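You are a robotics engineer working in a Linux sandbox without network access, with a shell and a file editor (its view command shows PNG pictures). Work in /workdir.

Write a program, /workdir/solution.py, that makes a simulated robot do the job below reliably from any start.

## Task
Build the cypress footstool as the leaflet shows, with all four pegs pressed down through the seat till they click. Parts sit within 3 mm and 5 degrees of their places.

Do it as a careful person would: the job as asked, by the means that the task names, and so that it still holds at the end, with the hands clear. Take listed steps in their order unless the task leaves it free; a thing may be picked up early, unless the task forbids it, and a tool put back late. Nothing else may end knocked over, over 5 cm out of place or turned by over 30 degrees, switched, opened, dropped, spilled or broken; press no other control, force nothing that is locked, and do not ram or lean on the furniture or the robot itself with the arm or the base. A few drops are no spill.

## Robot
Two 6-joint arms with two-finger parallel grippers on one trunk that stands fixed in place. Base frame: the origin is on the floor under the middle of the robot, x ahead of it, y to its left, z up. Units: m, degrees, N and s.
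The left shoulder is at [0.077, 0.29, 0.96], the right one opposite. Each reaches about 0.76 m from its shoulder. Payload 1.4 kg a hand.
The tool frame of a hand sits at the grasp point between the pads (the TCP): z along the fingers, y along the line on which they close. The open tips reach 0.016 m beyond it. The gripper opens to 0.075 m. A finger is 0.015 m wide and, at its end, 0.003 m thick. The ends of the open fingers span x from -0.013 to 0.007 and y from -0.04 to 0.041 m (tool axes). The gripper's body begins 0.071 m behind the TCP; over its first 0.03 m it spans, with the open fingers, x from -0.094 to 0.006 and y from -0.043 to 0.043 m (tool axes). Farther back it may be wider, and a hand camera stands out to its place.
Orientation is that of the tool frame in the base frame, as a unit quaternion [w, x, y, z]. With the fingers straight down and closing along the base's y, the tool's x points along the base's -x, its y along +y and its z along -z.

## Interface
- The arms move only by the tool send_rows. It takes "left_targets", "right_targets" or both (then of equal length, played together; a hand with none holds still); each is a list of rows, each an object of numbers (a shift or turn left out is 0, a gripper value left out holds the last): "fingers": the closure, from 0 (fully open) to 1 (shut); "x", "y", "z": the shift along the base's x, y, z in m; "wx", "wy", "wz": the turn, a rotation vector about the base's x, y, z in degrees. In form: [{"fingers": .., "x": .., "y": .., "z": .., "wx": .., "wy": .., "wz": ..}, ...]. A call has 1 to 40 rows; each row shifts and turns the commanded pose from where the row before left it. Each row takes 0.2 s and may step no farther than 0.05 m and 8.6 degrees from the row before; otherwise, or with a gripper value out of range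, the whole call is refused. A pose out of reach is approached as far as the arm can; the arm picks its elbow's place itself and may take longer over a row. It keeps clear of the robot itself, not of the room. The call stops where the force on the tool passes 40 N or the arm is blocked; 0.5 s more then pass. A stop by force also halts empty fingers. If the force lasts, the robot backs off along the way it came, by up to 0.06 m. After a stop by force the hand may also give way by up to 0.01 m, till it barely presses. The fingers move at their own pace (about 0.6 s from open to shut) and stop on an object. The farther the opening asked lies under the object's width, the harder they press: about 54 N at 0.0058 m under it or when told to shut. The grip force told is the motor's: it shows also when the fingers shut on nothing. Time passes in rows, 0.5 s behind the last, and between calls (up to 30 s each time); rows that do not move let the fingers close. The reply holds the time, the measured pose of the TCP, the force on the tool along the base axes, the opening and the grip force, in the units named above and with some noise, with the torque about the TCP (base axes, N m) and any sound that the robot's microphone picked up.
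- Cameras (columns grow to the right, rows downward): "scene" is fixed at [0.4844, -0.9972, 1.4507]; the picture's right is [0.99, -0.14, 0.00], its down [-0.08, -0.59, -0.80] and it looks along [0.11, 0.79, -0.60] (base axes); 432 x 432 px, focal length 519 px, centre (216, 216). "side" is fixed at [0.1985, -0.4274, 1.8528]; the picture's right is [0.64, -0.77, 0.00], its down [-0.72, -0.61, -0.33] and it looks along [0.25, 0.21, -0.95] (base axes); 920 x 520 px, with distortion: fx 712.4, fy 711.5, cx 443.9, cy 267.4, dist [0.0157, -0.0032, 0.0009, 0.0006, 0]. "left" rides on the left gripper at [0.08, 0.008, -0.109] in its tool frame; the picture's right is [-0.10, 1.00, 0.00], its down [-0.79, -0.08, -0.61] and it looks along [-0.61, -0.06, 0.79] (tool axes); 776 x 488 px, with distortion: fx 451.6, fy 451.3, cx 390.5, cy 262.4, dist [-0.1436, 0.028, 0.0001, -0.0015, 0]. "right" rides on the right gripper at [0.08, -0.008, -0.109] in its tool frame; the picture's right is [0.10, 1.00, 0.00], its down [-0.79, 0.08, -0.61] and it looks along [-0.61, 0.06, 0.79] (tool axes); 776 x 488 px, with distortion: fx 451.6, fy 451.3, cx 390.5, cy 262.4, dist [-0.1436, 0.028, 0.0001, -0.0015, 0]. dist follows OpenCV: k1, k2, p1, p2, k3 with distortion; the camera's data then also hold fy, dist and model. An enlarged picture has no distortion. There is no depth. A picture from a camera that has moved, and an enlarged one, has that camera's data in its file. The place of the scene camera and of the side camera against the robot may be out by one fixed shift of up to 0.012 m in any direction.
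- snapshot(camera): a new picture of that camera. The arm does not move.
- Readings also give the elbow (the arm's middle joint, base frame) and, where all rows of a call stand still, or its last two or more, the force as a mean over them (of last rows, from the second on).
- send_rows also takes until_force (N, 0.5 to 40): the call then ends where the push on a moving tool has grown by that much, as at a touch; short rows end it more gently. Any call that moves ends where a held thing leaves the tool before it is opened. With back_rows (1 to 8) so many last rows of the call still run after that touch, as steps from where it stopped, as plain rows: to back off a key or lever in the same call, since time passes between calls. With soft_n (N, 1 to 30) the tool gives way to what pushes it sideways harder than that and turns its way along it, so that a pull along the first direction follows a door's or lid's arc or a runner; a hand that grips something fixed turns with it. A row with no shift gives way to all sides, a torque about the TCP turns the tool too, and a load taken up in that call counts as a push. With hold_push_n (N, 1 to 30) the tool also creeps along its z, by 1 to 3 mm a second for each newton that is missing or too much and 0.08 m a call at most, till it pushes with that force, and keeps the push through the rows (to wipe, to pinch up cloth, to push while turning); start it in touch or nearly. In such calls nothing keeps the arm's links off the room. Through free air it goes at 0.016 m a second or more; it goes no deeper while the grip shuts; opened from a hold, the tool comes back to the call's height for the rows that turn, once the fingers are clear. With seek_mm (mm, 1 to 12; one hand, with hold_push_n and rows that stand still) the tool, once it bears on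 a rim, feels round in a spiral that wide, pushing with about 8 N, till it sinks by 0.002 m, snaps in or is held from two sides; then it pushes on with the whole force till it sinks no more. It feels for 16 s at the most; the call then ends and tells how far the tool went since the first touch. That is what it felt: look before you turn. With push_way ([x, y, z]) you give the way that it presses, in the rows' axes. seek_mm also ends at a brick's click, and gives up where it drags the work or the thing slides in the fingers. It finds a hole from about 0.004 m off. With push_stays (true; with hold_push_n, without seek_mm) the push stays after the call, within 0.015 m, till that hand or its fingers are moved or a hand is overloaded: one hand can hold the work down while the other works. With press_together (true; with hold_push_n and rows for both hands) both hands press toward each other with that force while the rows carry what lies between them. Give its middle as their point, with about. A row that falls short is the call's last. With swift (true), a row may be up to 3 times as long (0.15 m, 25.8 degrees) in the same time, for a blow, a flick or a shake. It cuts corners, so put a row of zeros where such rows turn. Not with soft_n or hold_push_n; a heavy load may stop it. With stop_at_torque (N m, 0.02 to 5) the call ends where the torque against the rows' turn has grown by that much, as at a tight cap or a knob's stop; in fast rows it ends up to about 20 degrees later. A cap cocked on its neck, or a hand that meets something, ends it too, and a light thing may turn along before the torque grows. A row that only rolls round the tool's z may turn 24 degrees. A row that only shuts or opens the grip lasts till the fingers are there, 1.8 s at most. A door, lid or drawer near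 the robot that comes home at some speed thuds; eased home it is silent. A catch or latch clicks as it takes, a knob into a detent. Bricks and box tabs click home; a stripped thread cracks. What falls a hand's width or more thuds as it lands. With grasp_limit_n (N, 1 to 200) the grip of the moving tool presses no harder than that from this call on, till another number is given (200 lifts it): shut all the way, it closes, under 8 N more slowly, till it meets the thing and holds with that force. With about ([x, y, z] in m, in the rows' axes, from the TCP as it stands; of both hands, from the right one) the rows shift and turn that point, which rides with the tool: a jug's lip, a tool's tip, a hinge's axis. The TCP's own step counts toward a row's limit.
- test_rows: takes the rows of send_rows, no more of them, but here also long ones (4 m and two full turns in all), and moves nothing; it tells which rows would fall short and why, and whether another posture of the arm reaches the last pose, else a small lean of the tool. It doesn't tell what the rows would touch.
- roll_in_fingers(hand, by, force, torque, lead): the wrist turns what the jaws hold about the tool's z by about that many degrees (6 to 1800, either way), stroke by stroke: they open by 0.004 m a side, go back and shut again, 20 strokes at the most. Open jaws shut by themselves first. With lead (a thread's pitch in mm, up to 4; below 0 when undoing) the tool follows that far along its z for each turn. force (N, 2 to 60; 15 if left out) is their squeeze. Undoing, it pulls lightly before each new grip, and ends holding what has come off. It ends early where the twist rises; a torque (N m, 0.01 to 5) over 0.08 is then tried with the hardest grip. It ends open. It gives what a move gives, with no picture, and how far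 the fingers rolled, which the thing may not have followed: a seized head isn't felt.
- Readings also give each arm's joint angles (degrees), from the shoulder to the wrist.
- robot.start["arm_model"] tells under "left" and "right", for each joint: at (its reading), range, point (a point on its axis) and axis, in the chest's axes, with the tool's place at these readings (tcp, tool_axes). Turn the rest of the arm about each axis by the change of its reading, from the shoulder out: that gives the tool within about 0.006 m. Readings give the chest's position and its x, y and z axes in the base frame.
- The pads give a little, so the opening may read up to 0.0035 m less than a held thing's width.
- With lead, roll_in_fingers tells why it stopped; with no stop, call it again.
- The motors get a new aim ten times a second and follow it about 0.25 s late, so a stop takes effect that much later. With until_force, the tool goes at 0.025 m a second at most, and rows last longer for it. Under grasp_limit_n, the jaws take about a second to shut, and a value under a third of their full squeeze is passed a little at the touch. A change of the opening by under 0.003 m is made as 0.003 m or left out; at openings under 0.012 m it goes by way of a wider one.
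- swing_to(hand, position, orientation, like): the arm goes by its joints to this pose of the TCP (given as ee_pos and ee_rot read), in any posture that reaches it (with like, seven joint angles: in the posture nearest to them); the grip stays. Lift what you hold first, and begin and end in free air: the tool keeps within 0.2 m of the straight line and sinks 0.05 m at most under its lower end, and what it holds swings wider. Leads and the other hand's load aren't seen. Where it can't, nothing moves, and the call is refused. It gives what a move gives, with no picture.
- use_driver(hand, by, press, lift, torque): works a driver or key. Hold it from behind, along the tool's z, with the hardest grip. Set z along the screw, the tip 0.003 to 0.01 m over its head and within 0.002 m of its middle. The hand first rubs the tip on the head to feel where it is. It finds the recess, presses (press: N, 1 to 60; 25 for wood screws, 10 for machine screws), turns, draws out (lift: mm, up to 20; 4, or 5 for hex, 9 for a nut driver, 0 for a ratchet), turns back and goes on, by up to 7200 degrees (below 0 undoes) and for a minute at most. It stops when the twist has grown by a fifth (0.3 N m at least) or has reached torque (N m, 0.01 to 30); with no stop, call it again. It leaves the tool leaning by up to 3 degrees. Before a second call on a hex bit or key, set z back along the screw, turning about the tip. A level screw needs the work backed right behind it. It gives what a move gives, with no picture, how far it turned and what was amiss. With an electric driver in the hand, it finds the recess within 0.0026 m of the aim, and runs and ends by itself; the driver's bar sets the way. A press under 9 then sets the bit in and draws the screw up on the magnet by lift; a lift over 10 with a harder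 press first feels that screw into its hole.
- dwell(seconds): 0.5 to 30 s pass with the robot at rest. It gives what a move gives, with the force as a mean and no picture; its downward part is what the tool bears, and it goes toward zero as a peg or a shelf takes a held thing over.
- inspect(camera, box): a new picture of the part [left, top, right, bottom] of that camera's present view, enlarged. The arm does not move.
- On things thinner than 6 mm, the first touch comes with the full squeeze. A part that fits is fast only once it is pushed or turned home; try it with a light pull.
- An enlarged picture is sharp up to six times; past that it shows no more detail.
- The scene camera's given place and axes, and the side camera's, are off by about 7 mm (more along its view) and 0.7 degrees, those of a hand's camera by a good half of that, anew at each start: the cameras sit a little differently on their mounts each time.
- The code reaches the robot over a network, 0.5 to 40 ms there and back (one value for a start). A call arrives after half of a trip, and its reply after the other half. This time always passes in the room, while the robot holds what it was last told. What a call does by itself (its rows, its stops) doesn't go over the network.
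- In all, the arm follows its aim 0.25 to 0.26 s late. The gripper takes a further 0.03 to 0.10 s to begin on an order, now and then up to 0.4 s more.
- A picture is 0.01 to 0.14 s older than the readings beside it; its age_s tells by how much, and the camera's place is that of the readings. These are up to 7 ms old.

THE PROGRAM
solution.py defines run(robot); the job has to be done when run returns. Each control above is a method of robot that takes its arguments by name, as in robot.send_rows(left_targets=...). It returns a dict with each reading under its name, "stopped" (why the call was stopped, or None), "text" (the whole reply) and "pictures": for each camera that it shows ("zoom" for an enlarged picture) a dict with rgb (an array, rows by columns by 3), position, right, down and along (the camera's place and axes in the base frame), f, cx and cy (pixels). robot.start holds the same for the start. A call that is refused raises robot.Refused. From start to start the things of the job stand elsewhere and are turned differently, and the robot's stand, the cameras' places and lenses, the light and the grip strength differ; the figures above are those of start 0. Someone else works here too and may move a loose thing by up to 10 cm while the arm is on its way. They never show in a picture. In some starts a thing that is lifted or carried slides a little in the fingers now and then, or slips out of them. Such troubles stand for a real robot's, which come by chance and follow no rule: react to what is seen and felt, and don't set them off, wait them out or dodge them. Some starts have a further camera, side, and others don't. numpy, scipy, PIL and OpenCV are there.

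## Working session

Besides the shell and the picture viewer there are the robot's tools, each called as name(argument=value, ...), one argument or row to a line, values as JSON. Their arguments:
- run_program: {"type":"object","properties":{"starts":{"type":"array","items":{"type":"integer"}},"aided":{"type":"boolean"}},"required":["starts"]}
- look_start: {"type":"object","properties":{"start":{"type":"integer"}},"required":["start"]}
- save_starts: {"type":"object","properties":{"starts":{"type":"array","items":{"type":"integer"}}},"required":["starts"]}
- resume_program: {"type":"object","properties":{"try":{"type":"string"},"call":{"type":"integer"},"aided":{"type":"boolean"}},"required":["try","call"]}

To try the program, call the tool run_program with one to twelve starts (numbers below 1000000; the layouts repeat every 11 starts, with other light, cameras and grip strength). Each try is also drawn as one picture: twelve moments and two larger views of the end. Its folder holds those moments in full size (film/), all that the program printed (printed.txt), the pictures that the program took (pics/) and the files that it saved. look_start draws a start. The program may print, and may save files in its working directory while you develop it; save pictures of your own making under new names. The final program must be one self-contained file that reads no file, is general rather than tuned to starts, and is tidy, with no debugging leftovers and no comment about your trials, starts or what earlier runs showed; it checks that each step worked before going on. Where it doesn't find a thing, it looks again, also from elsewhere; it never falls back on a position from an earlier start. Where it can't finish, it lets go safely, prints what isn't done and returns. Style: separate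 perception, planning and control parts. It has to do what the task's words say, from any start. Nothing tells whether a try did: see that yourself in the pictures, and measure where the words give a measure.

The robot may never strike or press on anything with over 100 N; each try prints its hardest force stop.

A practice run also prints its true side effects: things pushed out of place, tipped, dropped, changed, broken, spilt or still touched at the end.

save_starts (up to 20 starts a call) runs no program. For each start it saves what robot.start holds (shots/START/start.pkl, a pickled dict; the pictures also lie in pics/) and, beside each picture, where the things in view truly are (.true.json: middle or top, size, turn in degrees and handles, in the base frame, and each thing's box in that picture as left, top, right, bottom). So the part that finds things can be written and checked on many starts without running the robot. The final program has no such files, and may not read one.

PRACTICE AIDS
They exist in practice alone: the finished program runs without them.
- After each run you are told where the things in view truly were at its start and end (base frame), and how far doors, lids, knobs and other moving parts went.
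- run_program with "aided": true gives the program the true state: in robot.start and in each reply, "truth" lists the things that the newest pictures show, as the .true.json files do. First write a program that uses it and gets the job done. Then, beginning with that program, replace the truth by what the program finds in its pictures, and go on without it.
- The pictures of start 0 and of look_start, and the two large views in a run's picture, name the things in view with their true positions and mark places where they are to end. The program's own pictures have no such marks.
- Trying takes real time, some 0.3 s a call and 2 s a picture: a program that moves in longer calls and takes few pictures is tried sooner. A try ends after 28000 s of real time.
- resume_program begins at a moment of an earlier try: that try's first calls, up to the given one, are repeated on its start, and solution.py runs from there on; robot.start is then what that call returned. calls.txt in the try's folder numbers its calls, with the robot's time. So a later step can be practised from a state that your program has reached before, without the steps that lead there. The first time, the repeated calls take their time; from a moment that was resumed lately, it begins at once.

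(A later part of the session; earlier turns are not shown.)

```bash
cd /workdir && cat src/j_job.py src/z_main.py src/f_world.py
```

```text
# ======================================================================================
# The job.
# ======================================================================================

MOST_STEPS, MOST_TROUBLES = 70, 16
TABLE_POINTS = np.array([(x, y, TABLE) for x in (0.35, 0.5, 0.65) for y in (-0.4, -0.2, 0, 0.2, 0.4)])


class Stuck(Exception):
    """The job cannot be finished."""


class Job:
    def __init__(self, robot):
        self.robot = robot
        self.arms = [Arm(hand, robot.start) for hand in SIDES]
        self.eyes = Eyes(robot, self.arms)
        self.hands = Hands(robot, self.arms, self.eyes)
        self.planner = self.progress = None
        self.working = None  # the arm that is making a move
        self.unsettled = True  # whether the table must be surveyed before the next step
        self.last_places = []  # where things were last known to be that have gone missing
        self.troubles = self.dead_ends = self.searches = 0

    def run(self):
        for _ in range(MOST_STEPS):
            try:
                if not self.step():
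                    return
                self.dead_ends = 0
            except (Mishap, NoPlan) as trouble:
                self.note(trouble)

    def note(self, trouble):
        print(f"Looking again: {trouble}.")
        self.unsettled = True
        self.troubles += 1
        if isinstance(trouble, Dropped):
            self.last_places.append(trouble.body.middle)
            self.eyes.bodies.remove(trouble.body)
        elif isinstance(trouble, NoPlan):
            self.dead_ends += 1
            if self.progress and self.progress.stool is None and len(self.progress.built) < 3:
                self.progress = None
        elif self.working is not None:
            self.working.failures.append(self.working.joints)
        if self.troubles > MOST_TROUBLES or self.dead_ends > 2:
            raise Stuck(str(trouble))

    def step(self):
        """Makes the next move; False if none is left."""
        surveyed, self.working = self.unsettled, None
        if self.unsettled:
            self.recover()
        self.review()
        progress = self.progress
        if len(progress.pressed) == len(HOLE_PLACES):
            return False
        for number, peg in progress.filling(self.eyes.all(PEG)).items():
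            self.press(number, peg)
            return True
        move = self.next_move()
        arm, body = move.arm, move.body
        self.hands.make_way(arm, move.tools())
        if not surveyed:
            self.glance(self.hands.other(arm))
        self.working = arm
        if isinstance(move, Drag):
            self.hands.drag(move)
            return True
        self.hands.take(arm, body, move.grip)
        built = [progress.stool] if progress.stool else list(progress.built)
        if move.place is None or not built:
            self.hands.put_down(arm, move.goal)
        else:
            in_stool = inverse(progress.site) @ move.goal
            self.hands.fit_in(arm, lambda: progress.frame(body.shape) @ in_stool, built)
        return True

    def layout(self):
        return {body: body.pose for body in self.eyes.solids()}

    def review(self):
        """Works out how far the stool has come, choosing its place first if it has none."""
        eyes = self.eyes
        if self.progress is None or self.progress.is_void(eyes.bodies):
            parts = eyes.all(LEG), *eyes.all(RAIL), *eyes.all(SEAT), eyes.all(PEG)
            self.progress = Progress(*self.planner.choose_site(self.layout(), parts))
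        progress = self.progress
        if STOOL not in eyes.kit:
            progress.review(eyes.bodies)
            if len(progress.built) < 4:
                return
            for body in progress.built:
                eyes.retire(body)
            eyes.kit[STOOL] = 1
            eyes.add(Body(STOOL, levelled(STOOL, body.pose @ inverse(SEAT_PLACE))), SURVEYED)
        progress.stool, = eyes.all(STOOL)
        progress.site = progress.frame(PEG)

    def next_move(self):
        progress = self.progress
        steps = progress.steps(self.eyes.bodies)
        if not steps:
            raise NoPlan("a peg is missing")
        try:
            return next(self.planner.plan(self.layout(), progress.site, steps))
        except NoPlan:
            if len({HOLE_PLACES[number][0, 3] for number in progress.pressed}) < 2:
                raise
            turned = inverse(progress.stool.pose) @ progress.site
            return self.planner.uncover(self.layout(), progress.stool, Step(steps[0].body, [turned @ place for place in steps[0].places]))

    def press(self, number, peg):
        progress = self.progress
        move = self.planner.plan_press(self.layout(), peg, progress.holes()[number])
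        self.hands.make_way(move.arm, [pose(move.rotation, peg.middle)])
        self.working = move.arm
        if not self.hands.press(move, lambda: progress.holes()[number], progress.stool):
            raise Mishap("a peg did not click")
        progress.pressed.add(number)
        self.eyes.retire(peg)

    def trusted(self):
        """The boards that the one on top of them vouches for."""
        built = list(self.progress.built) if self.progress else []
        return built[:2] if len(built) > 2 and built[2] in self.eyes.bodies else []

    def glance(self, idle_arm):
        """Checks that nothing has been moved since the last step."""
        views = [self.eyes.view(camera) for camera in (self.eyes.fixed[0], self.eyes.on_hand[idle_arm])]
        for body in self.eyes.misplaced(views, self.trusted()):
            raise Mishap(f"the {NAMES[body.shape]} is not where it was")

    def recover(self):
        """Clears the hands away, finds where everything is, and puts back what a hand still holds."""
        for arm in self.arms:
            self.hands.withdraw(arm)
        self.survey()
        for arm in self.arms:
            if arm.load is not None:
                self.hands.put_down(arm, arm.origin)
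        if set(self.eyes.missing()) - {BLOCK}:
            self.search()
        for shape in set(self.eyes.missing()) - {BLOCK, PEG}:
            raise NoPlan(f"the {NAMES[shape]} is not to be seen")
        self.planner = Planner(self.arms, self.eyes.table)
        self.unsettled = False

    def survey(self):
        eyes = self.eyes
        for arm in self.arms:
            if arm.load is None:
                self.rest(arm)
        views = [eyes.view(camera) for camera in eyes.fixed]
        for camera in eyes.on_hand.values():
            picture = eyes.picture(camera)
            if eyes.table is None:
                camera.calibrate([picture, self.robot.start["pictures"][camera.name]])
            views.append(eyes.view(camera, picture))
        known = list(eyes.bodies)
        for body in known:
            eyes.unsure(body, SURVEYED)
        eyes.take_stock(views, self.trusted() + [arm.load for arm in self.arms])
        self.last_places += [body.middle for body in known if body not in eyes.bodies]

    def search(self):
        """Takes a hand's camera over the table, and down beside the stool, till nothing is missing."""
        eyes = self.eyes
        self.searches += 1
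        targets = [(np.r_[place[:2], TABLE], False) for place in self.last_places[::-1][:2]]
        if self.searches <= 3:
            targets += [(point, False) for point in TABLE_POINTS if point[0] != 0.5]
            targets += [(stool.pose[:3, 3], True) for stool in eyes.all(STOOL)]
        for target, low in targets:
            for arm in sorted(self.arms, key=lambda arm: -SIDES[arm.hand] * target[1]):
                self.hands.park(self.hands.other(arm), target, [target], [target])
                joints = choose_viewpoint(arm, target, self.hands.obstacles(arm), low)
                if joints is not None:
                    self.hands.travel(arm, joints)
                    eyes.take_stock([eyes.view(eyes.on_hand[arm])], eyes.bodies[:])
                    if not set(eyes.missing()) - {BLOCK}:
                        return
                    if not low:
                        break

    def leave(self):
        """Lets go of whatever is held, and takes the hands away."""
        for arm in self.arms:
            for action in (self.hands.set_free, self.hands.withdraw, self.rest):
                try:
                    action(arm)
                except Mishap as trouble:
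                    print(f"While clearing away: {trouble}.")

    def rest(self, arm):
        self.hands.park(arm, np.array([0.47, SIDES[arm.hand] * 0.2, TABLE]), TABLE_POINTS + 0.02 * Z)

    def report(self):
        progress = self.progress
        boards = 0 if progress is None else 4 if progress.stool else len(progress.built)
        pegs = len(progress.pressed) if progress else 0
        undone = ["the first leg", "the second leg", "the rail", "the seat"][boards:] + [f"{4 - pegs} of the 4 pegs"] * (pegs < 4)
        print("Not done: " + ", ".join(undone) + "." if undone else "The stool is built, and all four pegs have clicked home.")
def run(robot):
    job = Job(robot)
    try:
        job.run()
    except Stuck as reason:
        print(f"Giving up: {reason}.")
    job.leave()
    job.report()
# ======================================================================================
# Perception, third part: keeping track of where everything is.
# ======================================================================================

KIT = {SEAT: 1, LEG: 2, BLOCK: 1, RAIL: 1, PEG: 4}
FALLEN = {LEG: [pose(turn(Y, 90)), pose(turn(X, 90))], RAIL: [pose(turn(X, 90))]}
FRESH, RELEASED, SURVEYED, SETTLED = 0.008, 0.003, 0.0015, 0.0004  # how far off a body's place may be
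SEEN = 0.55  # the support from which a body counts as seen


class Camera:
    """A camera that rides on an arm, or stands fixed if arm is None."""

    def __init__(self, name, picture, arm=None):
        self.name, self.arm = name, arm
        self.size = np.array(picture["rgb"].shape[1::-1])
        self.f, self.centre = picture["f"], np.array([picture["cx"], picture["cy"]])
        self.bulge = picture["dist"][:2] if picture.get("dist") is not None else (0, 0)
        if arm is None:
            self.frame, self.mount, self.doubt = Frame(camera_pose(picture)), np.eye(4), spread(0.008, 0.6)
        else:
            self.frame, self.mount = arm.tool, inverse(arm.reading) @ camera_pose(picture)

    @property
    def pose(self):
        return self.frame.pose @ self.mount

    def calibrate(self, pictures):
        """Finds where a hand's camera truly sits, from its view of the open fingers."""
        mount, fingers = Frame(self.mount), Body(Fingers(self.arm.opening), np.eye(4))
        views = [View(picture, mount) for picture in pictures]
        fit = Fit(views, [Tie(mount, self.mount, spread(0.003, 0.3))])
        for view in views:
            fit.align(view, [fingers])
        if fit.support()[0] > SEEN:
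            self.mount = mount.pose

    def box_around(self, points):
        """The part of the picture that holds these points; None if most of them lie outside it."""
        local = carry(inverse(self.pose), points)
        flat = local[:, :2] / np.maximum(local[:, 2:], 1e-3)
        square = np.minimum((flat ** 2).sum(1, keepdims=True), 2)
        pixels = flat * (1 + self.bulge[0] * square + self.bulge[1] * square ** 2) * self.f + self.centre
        if ((pixels > 0) & (pixels < self.size)).all(1).mean() < 0.5:
            return None
        low, high = pixels.min(0).clip(0), np.minimum(pixels.max(0), self.size)
        half = self.size / 2 * np.clip(((high - low + 12) / self.size).max(), 1 / 6, 1)
        middle = ((low + high) / 2).clip(half, self.size - half)
        return np.rint(np.r_[middle - half, middle + half]).astype(int).tolist()

    def blank(self, box):
        """An empty picture with about the geometry that this part of the view will have, once enlarged."""
        scale = self.size[0] / (box[2] - box[0])
        cx, cy = (self.centre - box[:2]) * scale
        return {"rgb": np.zeros((*self.size[::-1], 3), np.uint8), "f": self.f * scale, "cx": cx, "cy": cy}


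class Eyes:
    """Takes pictures, and fits the bodies, the tools and the cameras to them."""

    def __init__(self, robot, arms):
        self.robot, self.arms = robot, arms
        pictures = robot.start["pictures"]
        self.fixed = [Camera(name, pictures[name]) for name in ("side", "scene") if name in pictures]
        self.on_hand = {arm: Camera(arm.hand, pictures[arm.hand], arm) for arm in arms}
        self.kit, self.bodies, self.doubts = dict(KIT), [], {}
        self.table = self.leaflet = None

    def all(self, shape):
        return [body for body in self.bodies if body.shape is shape]

    def solids(self):
        return self.bodies + [self.leaflet] * (self.leaflet is not None)

    def add(self, body, metres):
        self.bodies.append(body)
        self.doubts[body] = metres

    def retire(self, body):
        """Stops looking for a body, which has become a part of another."""
        self.bodies.remove(body)
        self.kit[body.shape] -= 1

    def unsure(self, body, metres):
        self.doubts[body] = max(self.doubts[body], metres)

    def picture(self, camera):
        return self.robot.snapshot(camera=camera.name)["pictures"][camera.name]

    def view(self, camera, picture=None):
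        view = View(picture or self.picture(camera), camera.frame, camera.mount)
        view.camera = camera
        for arm in self.arms:
            *links, tool = arm.links()
            lumps = finger_lumps(arm.opening) + palm_lumps(arm.opening)
            view.palms.append(carry(tool, (-0.045, 0, -0.06)))
            margin = 0.0015
            if arm is not camera.arm:
                margin += 2 * math.sqrt(np.trace(arm.tool_doubt()[:3, :3]) / 3)
                lumps += MOTOR_LUMPS + CAMERA_LUMPS
                for link, corners in ARM_LUMPS.items():
                    view.cover(carry(links[link], corners.reshape(-1, 3)), 0.014)
            for corners in lumps:
                view.cover(carry(tool, corners.reshape(-1, 3)), min(margin, 0.012))
        return view

    def close_views(self, arm, bodies, points, count):
        """Enlarged views of some points, from the cameras off this arm that show the most of these bodies."""
        options = []
        for camera in [*self.on_hand.values(), *self.fixed]:
            if camera.arm is not arm and (box := camera.box_around(points)):
                trial = self.view(camera, camera.blank(box))
                fewest = min(len(s.points) if (s := sight(trial, body, self.solids())) else 0 for body in bodies)
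                sharpness = min(trial.f / norm(camera.pose[:3, 3] - points.mean(0)), 3000)
                options += [(math.sqrt(fewest) * sharpness, camera, box)] * (fewest > 0)
        return [self.view(camera, self.robot.inspect(camera=camera.name, box=box)["pictures"]["zoom"])
                for _, camera, box in sorted(options, key=lambda option: -option[0])[:count]]

    def _body_tie(self, body):
        metres = self.doubts[body]
        for arm in self.arms:
            if arm.load is body:
                return Tie(body, arm.in_hand, spread((metres, 0.0003, metres), (0.7, 1000 * metres, 0.7), arm.tool.pose), arm.tool)
        degrees = metres * 50 / body.shape.radius
        if body.floor is None:
            return Tie(body, body.pose, spread(metres, degrees))
        tilt = 0.3 if body.shape is PEG else 0.05
        return Tie(body, levelled(body.shape, body.pose, body.floor), spread((metres, metres, 0.0001), (tilt, tilt, degrees)))

    def track(self, views, focus=()):
        """Fits all that these views show; gives, for each such body, its support and the number of samples behind it."""
        loads = [arm.load for arm in self.arms if arm.load is not None]
        arms = [arm for arm in self.arms if arm.load is not None or any(view.camera.arm is arm for view in views)]
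        cameras = [camera for camera in self.fixed if any(view.camera is camera for view in views)]
        bodies = [body for body in self.bodies if body in loads or any(sight(view, body) for view in views)]
        before = {body: body.pose for body in bodies}
        ties = [Tie(arm.tool, arm.tool.pose, arm.tool_doubt()) for arm in arms] + [self._body_tie(body) for body in bodies]
        ties += [Tie(camera.frame, camera.frame.pose, camera.doubt + (not loads) * spread(0.0003, 0.02)) for camera in cameras]
        fit = Fit(views, ties, self.solids())
        tallies = {body: np.zeros(2) for body in bodies}
        for view in views:
            for body, (share, expected) in self._align(fit, view, bodies, loads, focus).items():
                tallies[body] += (share * expected, expected)
        for arm in arms:
            if arm.load is not None:
                arm.in_hand = inverse(arm.tool.pose) @ arm.load.pose
            arm.learn(arm.tool.pose, fit.doubt(arm.tool))
        for camera in cameras:
            camera.doubt = fit.doubt(camera.frame)
        for body in set(bodies) - set(loads):
            if fit.chosen(None, [body]):
                self.doubts[body] = np.clip(0.5 * self.doubts[body], SETTLED, SURVEYED)
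            else:
                body.pose = before[body]
        return {body: (hits / expected, expected) for body, (hits, expected) in tallies.items() if expected > 0}

    def find_again(self, views, focus):
        """Tracks, and once more over a wider range for those of the focus that fit badly; gives the ones that still do."""
        for _ in range(2):
            supports = self.track(views, focus)
            unseen = [body for body in focus if supports.get(body, (1, 0))[0] < SEEN]
            if not unseen:
                break
            for body in unseen:
                self.unsure(body, FRESH)
        return unseen

    @staticmethod
    def _align(fit, view, bodies, loads, focus):
        """Lays the bodies on one view, and keeps in the fit those that it bears out."""
        resting = [body for body in bodies if body not in loads]
        own_load = view.camera.arm is not None and view.camera.arm.load is not None
        supports = {}
        for group in (loads, resting) if own_load else (resting, loads):
            if not group:
                continue
            fit.align(view, group)
            for body in group:
                if body in focus and len(group) > 1 and fit.support([view], [body])[0] < 0.7:
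                    fit.align(view, [body])
                share, expected = fit.support([view], [body])
                ends_share, ends_expected = fit.support([view], [body], ends_only=True)
                supports[body] = min(share, ends_share + 0.15 + 1 / max(ends_expected, 1)), expected
            poor = [body for body in group if supports[body][0] < 0.45 and fit.chosen([view], [body])]
            if poor:
                fit.drop([view], poor)
                fit.step()
                fit.step()
        return supports

    def misplaced(self, views, trusted=()):
        """The bodies that are not where the views should show them."""
        loose = [body for body in self.bodies if body not in trusted]
        supports = self.track(views, loose) if self.bodies else {}
        return [body for body in loose if body in supports and supports[body][0] < 0.45 and supports[body][1] > 8]

    def missing(self):
        return [shape for shape, count in self.kit.items() for _ in range(count - len(self.all(shape)))]

    def take_stock(self, views, trusted=()):
        """Checks the known bodies against some views, and searches these for the others."""
        self._weed(views, trusted)
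        boards = [shape for shape in self.kit if shape is not PEG]
        for shapes, fallen in ((boards, False), ([PEG], False), (boards + [PEG], False), (FALLEN, True)):
            count = len(self.bodies)
            for k, view in enumerate(views):
                wanted = [shape for shape in shapes if shape in self.missing()]
                untried = self.table is None and PEG not in shapes
                if wanted and self.bodies and untried:
                    self.track([view])
                for shape in wanted:
                    self._adopt(self._guesses(shape, view, fallen), view, views[:k + 1] if untried else views)
            if len(self.bodies) > count:
                self._weed(views, trusted)
        if self.table is None and self.bodies:
            self.track(views)
            self.table = find_table(views, self.bodies)
            self.leaflet = find_leaflet(views, self.table)

    def _weed(self, views, trusted):
        for body in self.misplaced(views, trusted):
            self.bodies.remove(body)

    def _guesses(self, shape, view, fallen):
        """Bodies of one shape that a view may show."""
        if shape is not PEG:
            rests = [shift(z=-TABLE) @ levelled(shape, rest) for rest in (FALLEN[shape] if fallen else [np.eye(4)])]
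            return [Body(shape, guess) for rest in rests for guess in top_face_guesses(view, shape, rest, self.kit[shape] + 2)]
        guesses = [Body(PEG, guess) for guess in peg_guesses(view, TABLE)]
        for top in self.all(SEAT) + self.all(STOOL):
            floor = top.corners[:, 2].max()
            guesses += [Body(PEG, guess, floor) for guess in peg_guesses(view, floor)
                        if (np.abs(carry(inverse(top.pose), guess[:3, 3])[:2]) < top.shape.high[:2]).all()]
        return guesses + [Body(PEG, standing_peg(stool.pose @ hole, PEG_LOOSE), None) for stool in self.all(STOOL) for hole in HOLE_PLACES]

    def _adopt(self, guesses, view, witnesses):
        """Takes on those guesses that the witnesses bear out, as far as bodies are missing."""
        found = []
        for body in guesses:
            if not self._is_taken(body):
                slack = (0.004, 0.5) if len(witnesses) == 1 or body.floor is None else (0.001, 0.2)
                sideways = 0.001 if body.floor is None else 0.005
                doubt = spread((sideways, sideways, slack[0]), (slack[1], slack[1], 0.3 / body.shape.radius))
                fit = Fit(witnesses, [Tie(body, body.pose, doubt)], self.solids())
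                share, expected = fit.refine([view], [body], (4, 3)).refine(witnesses, [body], (4, 2.5)).support()
                found.append(((share - 0.5) * math.sqrt(expected), body))
        for score, body in sorted(found, key=lambda entry: -entry[0]):
            if score > (0.4 if body.shape is PEG else 0.8) and body.shape in self.missing() and not self._is_taken(body):
                self.add(body, SURVEYED if body.floor is None else FRESH)

    def _is_taken(self, body):
        """Whether a body would stand partly inside one that is known."""
        inner = body.shape.middle + (body.shape.corners - body.shape.middle) * np.linspace(0, 0.7, 5)[:, None, None]
        points = carry(body.pose, inner.reshape(-1, 3))
        for other in self.all(PEG) if body.floor is None else self.solids():
            local = carry(inverse(other.pose), points)[:, None]
            boxes = other.shape.boxes if body.shape is PEG else np.array([(other.shape.low, other.shape.high)])
            if ((local > boxes[:, 0]) & (local < boxes[:, 1])).all(2).any():
                return True
        return False
```

```bash
cd /workdir && cat src/g1_space.py src/e_find.py
```

```text
# ======================================================================================
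# Planning, first part: room to move, ways through it, and grips.
# ======================================================================================

AMPLE = 0.03  # clearances are not told apart beyond this
RIGHTING = 4.0  # the cost of the grips that serve to stand a fallen board up
LEAST_ROOM, EASY_ROOM = 4.0, 16.0  # degrees to the end of a joint's range


def clearances(points, obstacles):
    """How far each point is from the nearest of some (shape, pose) pairs, up to twice what is ample."""
    columns = np.ascontiguousarray(points.reshape(-1, 3).T)
    squares = np.full(columns.shape[1], (2 * AMPLE) ** 2)
    if len(obstacles) and len(squares):
        corners = spread_over(np.array([where for _, where in obstacles]), np.array([shape.corners for shape, _ in obstacles]))
        lows, highs = corners.min(1) - 2 * AMPLE, corners.max(1) + 2 * AMPLE
        for k in np.flatnonzero(((lows < columns.max(1)) & (highs > columns.min(1))).all(1)):
            shape, where = obstacles[k]
            near = np.flatnonzero(((columns > lows[k, :, None]) & (columns < highs[k, :, None])).all(0))
            local = where[:3, :3].T @ (columns[:, near] - where[:3, 3:])
            outside = np.maximum(np.maximum(shape.boxes[:, 0, :, None] - local, local - shape.boxes[:, 1, :, None]), 0)
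            squares[near] = np.minimum(squares[near], (outside ** 2).sum(1).min(0))
    return np.sqrt(squares).reshape(points.shape[:-1])


@cache
def hand_skin(opening):
    """Points on a hand, in the tool frame, and the room that each needs."""
    groups = [(lump_points(finger_lumps(opening), 0.011), 0.003), (lump_points(palm_lumps(opening), 0.02), 0.007),
              (lump_points(CAMERA_LUMPS + MOTOR_LUMPS, 0.026), 0.008)]
    return np.vstack([points for points, _ in groups]), np.concatenate([np.full(len(points), room) for points, room in groups])


@cache
def outer_skin(shape):
    return lump_points([box_lump(shape.low, shape.high)], 0.014)


HAND_CORNERS = np.array([(x, side * y, z) for x, y, z in ((0.108, 0.02, -0.107), (0.008, 0.04, -0.058), (-0.096, 0.04, -0.058))
                         for side in (-1, 1)])
ARM_SKINS = {link: lump_points([ARM_LUMPS[link]], 0.05) for link in (2, 3)}
HAND_BLOCK = Shape([[(-0.096, -0.06, -0.2), (0.01, 0.06, FINGER_REACH)], [(0.0, -0.02, -0.14), (0.108, 0.02, -0.107)]])
ARM_BLOCKS = {link: Shape([[corners[0, 0, 0], corners[1, 1, 1]]]) for link, corners in ARM_LUMPS.items()}


def arm_obstacles(arm, joints=None):
    links = arm.links(joints)
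    return [(HAND_BLOCK, links[-1])] + [(block, links[link]) for link, block in ARM_BLOCKS.items()]


def link_clearances(links, obstacles):
    """The clearance of the forearm and the wrist, for each of some postures."""
    points = np.concatenate([spread_over(links[link], skin) for link, skin in ARM_SKINS.items()], -2)
    return clearances(points, obstacles).min(-1) - 0.01


def arm_clearance(arm, tools, opening, obstacles):
    """The least clearance of an arm with its tool at these poses. The fingers may touch the table."""
    skin, room = hand_skin(opening)
    points = spread_over(np.asarray(tools), skin)
    above = np.where(room > 0.005, points[..., 2] - TABLE - room, np.where(points[..., 2] < TABLE - 0.001, -1, AMPLE))
    least = min(np.minimum(clearances(points, obstacles) - room, above).min(), AMPLE)
    return least if least < 0 else min(least, link_clearances(arm.links(arm.solve(tools)), obstacles).min())


def reach_costs(arm, tools):
    """Nothing for poses that the arm reaches with ease, infinite for those that it does not reach."""
    joints = arm.solve(tools)
    room = arm.room(joints)
    return np.where(room < LEAST_ROOM, np.inf, 0.5 * np.clip(1 - room / EASY_ROOM, 0, 1) + 0.3 * arm.failures_near(joints) ** 2)


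class WayFinder:
    """Finds ways through the joints' space on which an arm keeps clear, and its load stays low over the bare table."""

    def __init__(self, arm, goal, obstacles, table, opening):
        self.arm, self.obstacles, self.table = arm, obstacles, table
        self.skin, self.room = hand_skin(round(opening, 3))
        self.probes = np.vstack([HAND_CORNERS, Z * FINGER_REACH])
        if arm.load is not None:
            load = carry(arm.in_hand, outer_skin(arm.load.shape))
            self.probes = np.vstack([self.probes, load[-8:], load[:-8:len(load) // 10]])
            self.skin, self.room = np.vstack([self.skin, load]), np.r_[self.room, np.full(len(load), 0.002)]
        self.ends = np.array([arm.joints, goal])
        self.end_tools = arm.links(self.ends)[-1]
        self.end_gaps = self._clearance(self.ends)

    def search(self):
        """The corners of the way, as joint readings; None if there is none."""
        if self.arm.load is None and self._passable(*self.ends, 0.025):
            return self.ends[1:]
        corners = self._corners()
        for wanted in (0.025, 0.014, 0.006):
            stops = np.vstack([self.ends, corners[self._is_clear(corners, wanted)][:90]])
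            costs, passed = self._costs(stops), set()
            for _ in range(700):
                lengths, before = dijkstra(costs, indices=1, return_predecessors=True)
                if np.isinf(lengths[0]):
                    break
                way = [0]
                while way[-1] != 1:
                    way.append(before[way[-1]])
                for first, second in zip(way, way[1:]):
                    if (first, second) not in passed and not self._passable(stops[first], stops[second], wanted):
                        costs[first, second] = costs[second, first] = np.inf
                        break
                    passed.add((first, second))
                else:
                    return stops[way[1:]]
        return None

    def _corners(self):
        """Joint readings over both ends, and in pairs, one low and one high, scattered between them."""
        chance, count = np.random.default_rng(len(self.arm.failures)), 200
        over = [raised(tool, height) for height in (0.015, 0.035, 0.07, 0.12, 0.17) for tool in self.end_tools]
        shares = chance.uniform(-0.1, 1.1, (count, 1))
        joints = self.ends[0] + (shares + chance.uniform(-0.3, 0.8, (count, 1))).clip(0, 1) * (self.ends[1] - self.ends[0])
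        if self.arm.load is None or self.arm.load.shape is PEG:
            joints[:, 3:] += chance.normal(size=(count, 3)) * [12, 5, 15] * chance.uniform(-1, 1.5, (count, 1)).clip(0)
        tools = np.repeat(self.arm.links(joints)[-1][:, None], 2, 1)
        first, last = self.end_tools[:, :3, 3]
        places = (first + shares * (last - first))[:, :2] + chance.normal(size=(count, 2)) * chance.uniform(0.01, 0.12, (count, 1))
        low, high = sorted((first[2], last[2]))
        tools[:, :, :2, 3] = places[:, None]
        tools[:, :, 2, 3] = [low, high] + chance.uniform(size=(count, 2)) ** 2 * [0.08, max(0.95 - high, 0) + 0.1]
        if self.arm.load is not None:
            tools = tools[np.argsort(self._harm(tools).sum(1) * chance.uniform(size=count))]
        tools = tools.reshape(-1, 4, 4)
        return self.arm.solve(np.vstack([over, tools[np.abs(tools[:, 1, 3]) < 0.58]]))

    def _costs(self, stops):
        """What each straight stretch costs: its length, weighed by the harm that a slip would do on it and by its risk of being blocked."""
        first, second = np.triu_indices(len(stops), 1)
        shares = np.array([0.1, 0.3, 0.5, 0.7, 0.9])[:, None, None]
        tools = self.arm.links(stops[first] + shares * (stops[second] - stops[first]))[-1]
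        probes = spread_over(tools, self.probes)
        weights = 1 + 30 * (np.minimum(clearances(probes, self.obstacles), probes[..., 2] - TABLE) < 0.012).any((0, 2))
        if self.arm.load is not None:
            weights = weights * self._harm(tools).mean(0)
        costs = np.zeros((len(stops), len(stops)))
        costs[first, second] = weights * np.linalg.norm((stops[first] - stops[second]) * [1, 1, 1, 0.6, 0.6, 0.4], axis=1) + 6
        return costs + costs.T

    def _harm(self, tools):
        """How bad it would be if the load fell from these poses: it scatters with height, and may hit parts or leave the table."""
        shape, poses = self.arm.load.shape, tools @ self.arm.in_hand
        corners = spread_over(poses, shape.corners)
        height, inside = (corners[..., 2].min(-1) - TABLE).clip(0), (corners[..., 0].min(-1) - self.table.low[0]).clip(0)
        lost = np.exp(-inside / (0.017 + 0.3 * height)) * (1 - 0.65 * poses[..., 2, 2] ** 8)
        points = np.concatenate([corners[..., ::3, :], corners.mean(-2, keepdims=True)], -2)
        points[..., 2] = TABLE + 0.01
        shadows = [(other, pose(where[:3, :3], (*where[:2, 3], TABLE))) for other, where in self.obstacles
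                   if (other is STOOL if shape is PEG else isinstance(other, Board))]
        over = clearances(points, shadows).min(-1) < 0.005
        harm = 100 * lost * (1 - 0.6 * over) if shape is PEG else 60 * lost + 3 * over
        return harm + (height / 0.05).clip(0.5) + 8 * ~self.table.holds(corners, -0.01)

    def _clearance(self, joints):
        links = self.arm.links(joints)
        points = spread_over(links[-1], self.skin)
        gaps = (np.minimum(clearances(points, self.obstacles), points[..., 2] - TABLE) - self.room).min(-1)
        return np.minimum(gaps, link_clearances(links, self.obstacles))

    def _is_clear(self, joints, wanted):
        """Near the ends, no more clearance is asked for than these have."""
        clear = self.arm.room(joints) >= min(1.0, *self.arm.room(self.ends) - 1)
        if clear.any():
            places = self.arm.links(joints[clear])[-1][:, None, :3, 3]
            allowed = (self.end_gaps - 0.002 + 6 * wanted * np.linalg.norm(places - self.end_tools[:, :3, 3], axis=2)).min(1)
            clear[clear] = self._clearance(joints[clear]) >= np.minimum(allowed, wanted)
        return clear

    def _passable(self, first, second, wanted):
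        joints = np.linspace(first, second, int(np.abs(second - first).max() / 2) + 3)
        return all(self._is_clear(joints[2::5], wanted)) and all(self._is_clear(joints, wanted))


def camera_aimed(place, target, above_axis=8.0):
    """The tool pose at a place from which its camera has a target a little above the picture's middle."""
    facing = heading(np.subtract(target, place))
    tool = pose(pointing(facing), place)
    for _ in range(3):
        tool = pose(pointing(facing, angle_between(target - carry(tool, HAND_CAMERA), -Z) + above_axis - CAMERA_LEAN), place)
    return tool


def arm_points(arm, joints):
    """The middle of the forearm, the wrist and the TCP."""
    links = arm.links(joints)
    return np.stack([links[2] @ shift(0.12), links[3], links[-1]], -3)[..., :3, 3]


def choose_lookout(arm, target, sight_lines, busy=()):
    """Joint readings at which an idle arm looks at a target, and leaves these lines of sight and these places free."""
    side = SIDES[arm.hand]
    places = [(x, side * y, z) for x, y in ((0.23, 0.3), (0.25, 0.38), (0.27, 0.47), (0.21, 0.46), (0.18, 0.51)) for z in (1.0, 1.06, 1.12)]
    aimed = [camera_aimed(place, target) for place in places]
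    tools = aimed + [pose(turn(Z, side * 20) @ tool[:3, :3], tool[:3, 3]) for tool in aimed] + [pose(pointing(0), place) for place in places]
    lines = np.array([np.linspace(*line, 40) for line in sight_lines])
    options = []
    for joints, askance in zip(arm.solve(tools), np.repeat((0.0, 0.1, 0.6), len(places))):
        if arm.room(joints) >= LEAST_ROOM:
            blocked = (clearances(lines, arm_obstacles(arm, joints)).min(1) < 0.015).mean()
            gaps = np.linalg.norm(arm_points(arm, joints)[:, None] - np.reshape(busy, (-1, 3)), axis=2).min(1, initial=1.0)
            options.append((blocked + 6 * (0.3 - gaps).clip(0).sum() + askance + np.abs(joints - arm.joints).sum() / 1500, joints))
    return min(options, key=lambda option: option[0])[1]


def choose_viewpoint(arm, target, obstacles, low=False):
    """Joint readings at which a hand's camera looks closely at a spot on the table; None if there are none."""
    outward = heading(target - [SWING_AXIS[0], SIDES[arm.hand] * SWING_AXIS[1], 0])
    stands = itertools.product((0.06, 0.09), (0.14, 0.18)) if low else itertools.product((0.2, 0.24, 0.16), (0.06, 0.12, 0.18))
    for (height, away), aside in itertools.product(stands, (0, 25, -25, 50, -50, 75, -75)):
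        tool = camera_aimed(target + Z * height - away * turn(Z, outward + aside)[:, 0], target)
        if arm.room(arm.solve(tool)) >= LEAST_ROOM and arm_clearance(arm, [tool], FULL_OPENING, obstacles) > 0.02:
            return arm.solve(tool)
    return None


def choose_retreat(arm, obstacles):
    """The pose to which a hand can go straight that leaves the table the farthest below it."""
    tool, options = arm.tool.pose, []
    inward = unit(np.array([SWING_AXIS[0], SIDES[arm.hand] * SWING_AXIS[1], tool[2, 3]]) - tool[:3, 3])
    least = min(arm_clearance(arm, [tool], round(arm.opening, 3), obstacles), 0.008) - 0.002
    for way, length in itertools.product((Z, Z + 0.5 * inward, Z - tool[:3, 2], Z - 0.5 * inward), (0.16, 0.12, 0.08, 0.04)):
        tools = np.array([shift(*way / way[2] * length * share) @ tool for share in np.linspace(0.1, 1, 10)])
        if tools[-1, 2, 3] < 1.0 and arm.room(arm.solve(tools)).min() > 0:
            if arm_clearance(arm, tools, round(arm.opening, 3), obstacles) >= least:
                options.append((length - 0.01 * norm(way[:2]), tools[-1]))
    return max(options, key=lambda option: option[0], default=(0, tool))[1]


def choose_vantage(arm, body, grip, obstacles):
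    """A pose from which to see a peg from above before taking it at a slant; None if the grip needs none or has none."""
    hover = grip.hover(body.pose)
    if body.shape is PEG and hover[2, 0] < -0.4:
        for degrees, height in itertools.product((30, 20, 10), (0.03, 0.015, 0.05)):
            tool = shift(*body.middle + Z * height) @ pose(turn(hover[:3, 1], degrees)) @ shift(*-body.middle) @ hover
            if arm.room(arm.solve(tool)) >= LEAST_ROOM and arm_clearance(arm, [tool], grip.opening, obstacles) > 0.012:
                return tool
    return None


@dataclass
class Grip:
    tool: np.ndarray  # in the part's frame
    width: float
    opening: float
    back_off: float  # along the fingers, till they are well clear of the part
    cost: float

    def hover(self, where):
        return where @ self.tool @ shift(z=-self.back_off)


def pinches(shape, tip, up, closing, width, opening, depth, leans, cost=0.0):
    """Grips from above with the fingers' lowest corner at tip, this deep under the part's top, camera on either side."""
    grips = []
    for side, lean in itertools.product((1, -1), leans):
        rotation = np.c_[np.cross(side * closing, -up), side * closing, -up] @ turn(Y, -lean)
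        place = tip + up * 0.007 * abs(math.sin(math.radians(lean))) - rotation[:, 2] * FINGER_REACH
        awkward = max(lean - 15, -lean, 0) / 70
        grip = Grip(pose(rotation, place), width, opening, (depth + 0.022) / math.cos(math.radians(lean)), cost + awkward)
        skin, room = hand_skin(opening)
        if (clearances(carry(grip.tool, skin), [(shape, np.eye(4))]) >= room).all():
            grips.append(grip)
    return grips


def make_grips():
    leans = (-12, 0, 12, 22, 32, 40)
    leg = pinches(LEG, Z * (LEG_HIGH - 0.046), Z, X, LEG_THICK, 0.055, 0.046, leans)
    for y in (-0.04, 0.04):
        leg += pinches(LEG, Y * y + Z * (LEG_HIGH - 0.034), Z, X, LEG_THICK, 0.055, 0.034, leans, 0.35)
    for side in (-1, 1):
        horn, width = Y * side * (LEG_WIDE + LEG_NOTCH) / 4 + Z * LEG_HIGH, (LEG_WIDE - LEG_NOTCH) / 2
        for up in (X, -X):
            leg += pinches(LEG, horn - Z * 0.012 - up * 0.008, up, Y, width, 0.07, 0.019, (0, 15, 28), RIGHTING)
            slanted = pinches(LEG, horn - Z * 0.02 - up * 0.008, up, Y, width, 0.07, 0.019, (45,), RIGHTING)
            leg += [grip for grip in slanted if grip.tool[2, 2] < 0]
    leg += [grip for up in (Y, -Y) for grip in pinches(LEG, up * 0.02 + Z * 0.08, up, X, LEG_THICK, 0.055, 0.05, (0, 45), RIGHTING)]
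    rail = [grip for up in (Y, -Y) for grip in pinches(RAIL, Z * RAIL_HIGH / 2 - up * 0.007, up, Z, RAIL_HIGH, 0.062, 0.016,
                                                       (0, 15, 28, 45), RIGHTING)]
    for x in (0, -0.025, 0.025, -0.05, 0.05):
        rail += pinches(RAIL, X * x + Z * (RAIL_HIGH - 0.026), Z, Y, RAIL_THICK, 0.05, 0.026, leans, 6 * abs(x))
    seat = []
    for x in (0, -0.012, 0.012, -0.024, 0.024):
        seat += pinches(SEAT, X * x + Z * 0.004, Z, Y, 2 * SLOT_INNER, 0.055, 0.018, leans, 10 * abs(x))
    bottom = X * (PEG_THICK / 2 - 0.0003)
    peg = []
    for opening, cost in ((0.032, 0.0), (0.022, 0.2)):
        peg += pinches(PEG, bottom, -X, Y, PEG_THICK, opening, PEG_THICK, (0, 15, 28), cost)
        for end in (-1, 1):
            slanted = pinches(PEG, bottom + Z * end * 0.008, -X, Y, PEG_THICK, opening, PEG_THICK, (45,), cost - 0.4)
            peg += [grip for grip in slanted if grip.tool[2, 2] * end < 0]
    peg += pinches(PEG, bottom, -X, Z, PEG_LONG, 0.058, PEG_THICK, (0, 15, 28, 38), 0.4)
    stool = [Grip(SEAT_PLACE @ grip.tool, grip.width, grip.opening, grip.back_off, grip.cost) for grip in seat[:len(seat) // 5]]
    return {LEG: leg, RAIL: rail, SEAT: seat, PEG: peg, STOOL: stool}


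GRIPS = make_grips()
# ======================================================================================
# Perception, second part: searching whole pictures.
# ======================================================================================

SEARCH_LOW, SEARCH_HIGH = np.array([0.2, -0.66]), np.array([0.86, 0.66])


class LevelMap:
    """A view laid onto a level plane; rows run along x and columns along y."""

    def __init__(self, view, height, cell=0.002):
        self.cell = cell
        x, y = np.meshgrid(*[np.arange(low, high, cell) for low, high in zip(SEARCH_LOW, SEARCH_HIGH)], indexing="ij")
        self.pixels, depths = view.project(np.stack([x, y, np.full_like(x, height)], -1))
        self.shown = view.shows(self.pixels.reshape(-1, 2)).reshape(x.shape) & (depths > 0.02)
        self.blur = max(0.3, 0.4 * cell * view.f / np.median(depths[self.shown])) if self.shown.any() else 1.0

    def read(self, image):
        return sample(cv2.GaussianBlur(image, (0, 0), self.blur), self.pixels)

    def places(self, cells):
        return SEARCH_LOW + np.asarray(cells) * self.cell


def top_face_guesses(view, shape, rest, count):
    """Likely poses of a part that rests on the table in a given way, from the outline of its bright upper face."""
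    points, faces, across = carry(rest, shape.points), shape.normals @ rest[:3, :3].T, shape.across @ rest[:3, :3].T
    height = points[:, 2].max()
    edge, face = np.nonzero((faces[..., 2] > 0.99) & (points[:, 2:] > height - 0.001))
    points, inward = points[edge, :2], unit(across[edge, face, :2])
    level = LevelMap(view, TABLE + height, 0.003)
    brightness = np.log(level.read(view.grey) + 25)
    slope = cv2.Sobel(brightness, cv2.CV_32F, 0, 1) / 8 + 1j * cv2.Sobel(brightness, cv2.CV_32F, 1, 0) / 8
    slope *= level.shown / np.maximum(np.abs(slope), 0.07)
    slope = cv2.GaussianBlur(slope.real.copy(), (0, 0), 1.0) + 1j * cv2.GaussianBlur(slope.imag.copy(), (0, 0), 1.0)
    size = [fft.next_fast_len(count + int(shape.radius / level.cell)) for count in slope.shape]
    spectrum = fft.fft2(slope.astype(np.complex64), size)
    best, best_yaw = np.full(slope.shape, -1.0), np.zeros(slope.shape)
    for yaw in range(0, 180 if abs(rest[2, 2]) > 0.9 else 360, 3):
        matrix = turn(Z, yaw)[:2, :2]
        stencil = np.zeros(size, np.complex64)
        np.add.at(stencil, tuple(np.rint(points @ matrix.T / level.cell).astype(int).T), inward @ matrix.T @ [1, 1j] / len(points))
        score = fft.ifft2(spectrum * fft.fft2(stencil).conj()).real[:slope.shape[0], :slope.shape[1]]
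        best_yaw[score > best] = yaw
        best = np.maximum(best, score)
    peaks = np.argwhere((best == cv2.dilate(best, np.ones((9, 9)))) & (best > 0.12))
    peaks = sorted(peaks, key=lambda cell: -best[tuple(cell)])[:count]
    return [upright(*level.places(cell), TABLE, best_yaw[tuple(cell)]) @ rest for cell in peaks]


def peg_guesses(view, floor):
    """Poses of the red patches that are about the size of a lying peg."""
    level = LevelMap(view, floor + PEG_THICK / 2, 0.0012)
    red = level.read(view.red)
    around = cv2.medianBlur(cv2.resize(red, None, fx=0.25, fy=0.25).clip(0, 255).astype(np.uint8), 21)
    excess = (red - cv2.resize(around, red.shape[::-1])) * level.shown
    count, labels, stats, _ = cv2.connectedComponentsWithStats((excess > 32).astype(np.uint8))
    guesses = []
    for label in range(1, count):
        left, top, wide, high, area = stats[label]
        if not 0.00015 < area * level.cell ** 2 < 0.003:
            continue
        window = np.s_[top:top + high, left:left + wide]
        patch = excess[window] * (labels[window] == label)
        strength = np.percentile(patch[patch > 0], 80)
        places = level.places(np.argwhere(patch > 0.55 * strength) + [top, left])
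        spreads, axes = np.linalg.eigh(np.cov(places.T))
        thick, long = np.sqrt(12 * spreads.clip(0))
        if strength > 48 and 0.006 < thick < 0.028 and 0.018 < long < 0.058:
            guesses.append(lying_peg(*places.mean(0), heading(axes[:, 1]), floor))
    return guesses


@dataclass
class Table:
    """The part of the table top that is known to be there."""

    low: np.ndarray
    high: np.ndarray

    def holds(self, points, margin):
        return ((points[..., :2] > self.low + margin) & (points[..., :2] < self.high - margin)).all((-1, -2))


def find_table(views, bodies):
    """The table reaches as far as things stand on it, and toward the robot up to the first long step in colour."""
    corners = np.vstack([body.corners for body in bodies])[:, :2]
    low, high = corners.min(0), corners.max(0)
    steps = []
    for view in views:
        level = LevelMap(view, TABLE)
        first, last = np.rint((np.array([low[1], high[1]]) - SEARCH_LOW[1]) / level.cell).astype(int).clip(0)
        colours, shown = np.log(level.read(view.rgb.astype(np.float32)) + 15)[:, first:last], level.shown[:, first:last]
        tints = np.dstack([colours.mean(2), 2 * (colours[..., 0] - colours[..., 2])])
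        change = np.linalg.norm(tints[6:] - tints[:-6], axis=2)
        steps.append(np.where(shown[6:] & shown[:-6], change > 0.14, np.nan))
    steps = np.hstack(steps)
    seen = np.isfinite(steps).sum(1)
    is_edge = (np.nansum(steps, 1) > 0.55 * seen) | (seen < 60)
    places = level.places(np.arange(len(steps))[:, None] + 3)[:, 0]
    low[0] = min(low[0], max(places[is_edge & (places < low[0] + 0.004)], default=low[0]))
    return Table(low, high)


def find_leaflet(views, table):
    """A body that fills the room of the white card at the back of the table; None if no card shows."""
    votes = []
    for view in views:
        level = LevelMap(view, TABLE, 0.005)
        red, _, blue = cv2.split(level.read(view.rgb.astype(np.float32)))
        places = level.places(np.moveaxis(np.indices(red.shape), 0, -1))
        bare = level.shown & table.holds(places[:, :, None], 0)
        if bare.sum() > 1000:
            white = (blue > 1.9 * np.median(blue[bare])) & (blue / (red + 1) > 1.35 * np.median(blue[bare] / (red[bare] + 1)))
            white = cv2.morphologyEx((white & level.shown).astype(np.uint8), cv2.MORPH_CLOSE, np.ones((11, 11)))
            votes.append(np.where(level.shown, 2.0 * white - 1, 0))
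    card = (sum(votes) > 0) & (places[..., 0] > table.high[0] - 0.12) & (places[..., 1] < table.high[1])
    count, labels, stats, _ = cv2.connectedComponentsWithStats(cv2.morphologyEx(card.astype(np.uint8), cv2.MORPH_OPEN, np.ones((3, 9))))
    if count < 2 or stats[1:, cv2.CC_STAT_AREA].max() < 300:
        return None
    points = places[labels == 1 + stats[1:, cv2.CC_STAT_AREA].argmax()]
    yaw = max(range(-30, 31, 2), key=lambda yaw: ((along := points @ turn(Z, yaw)[:2, 0]) < along.min() + 0.02).sum())
    local = points @ turn(Z, yaw)[:2, :2]
    front = local[:, 0].min() - 0.004
    sides = local[local[:, 0] < front + 0.04, 1]
    boxes = [[(front + 0.035 * k, sides.min() - 0.01, 0), (front + 0.25, sides.max() + 0.01, 0.06 * (k + 1))] for k in range(4)]
    return Body(Leaflet(boxes), upright(0, 0, TABLE, yaw))
```

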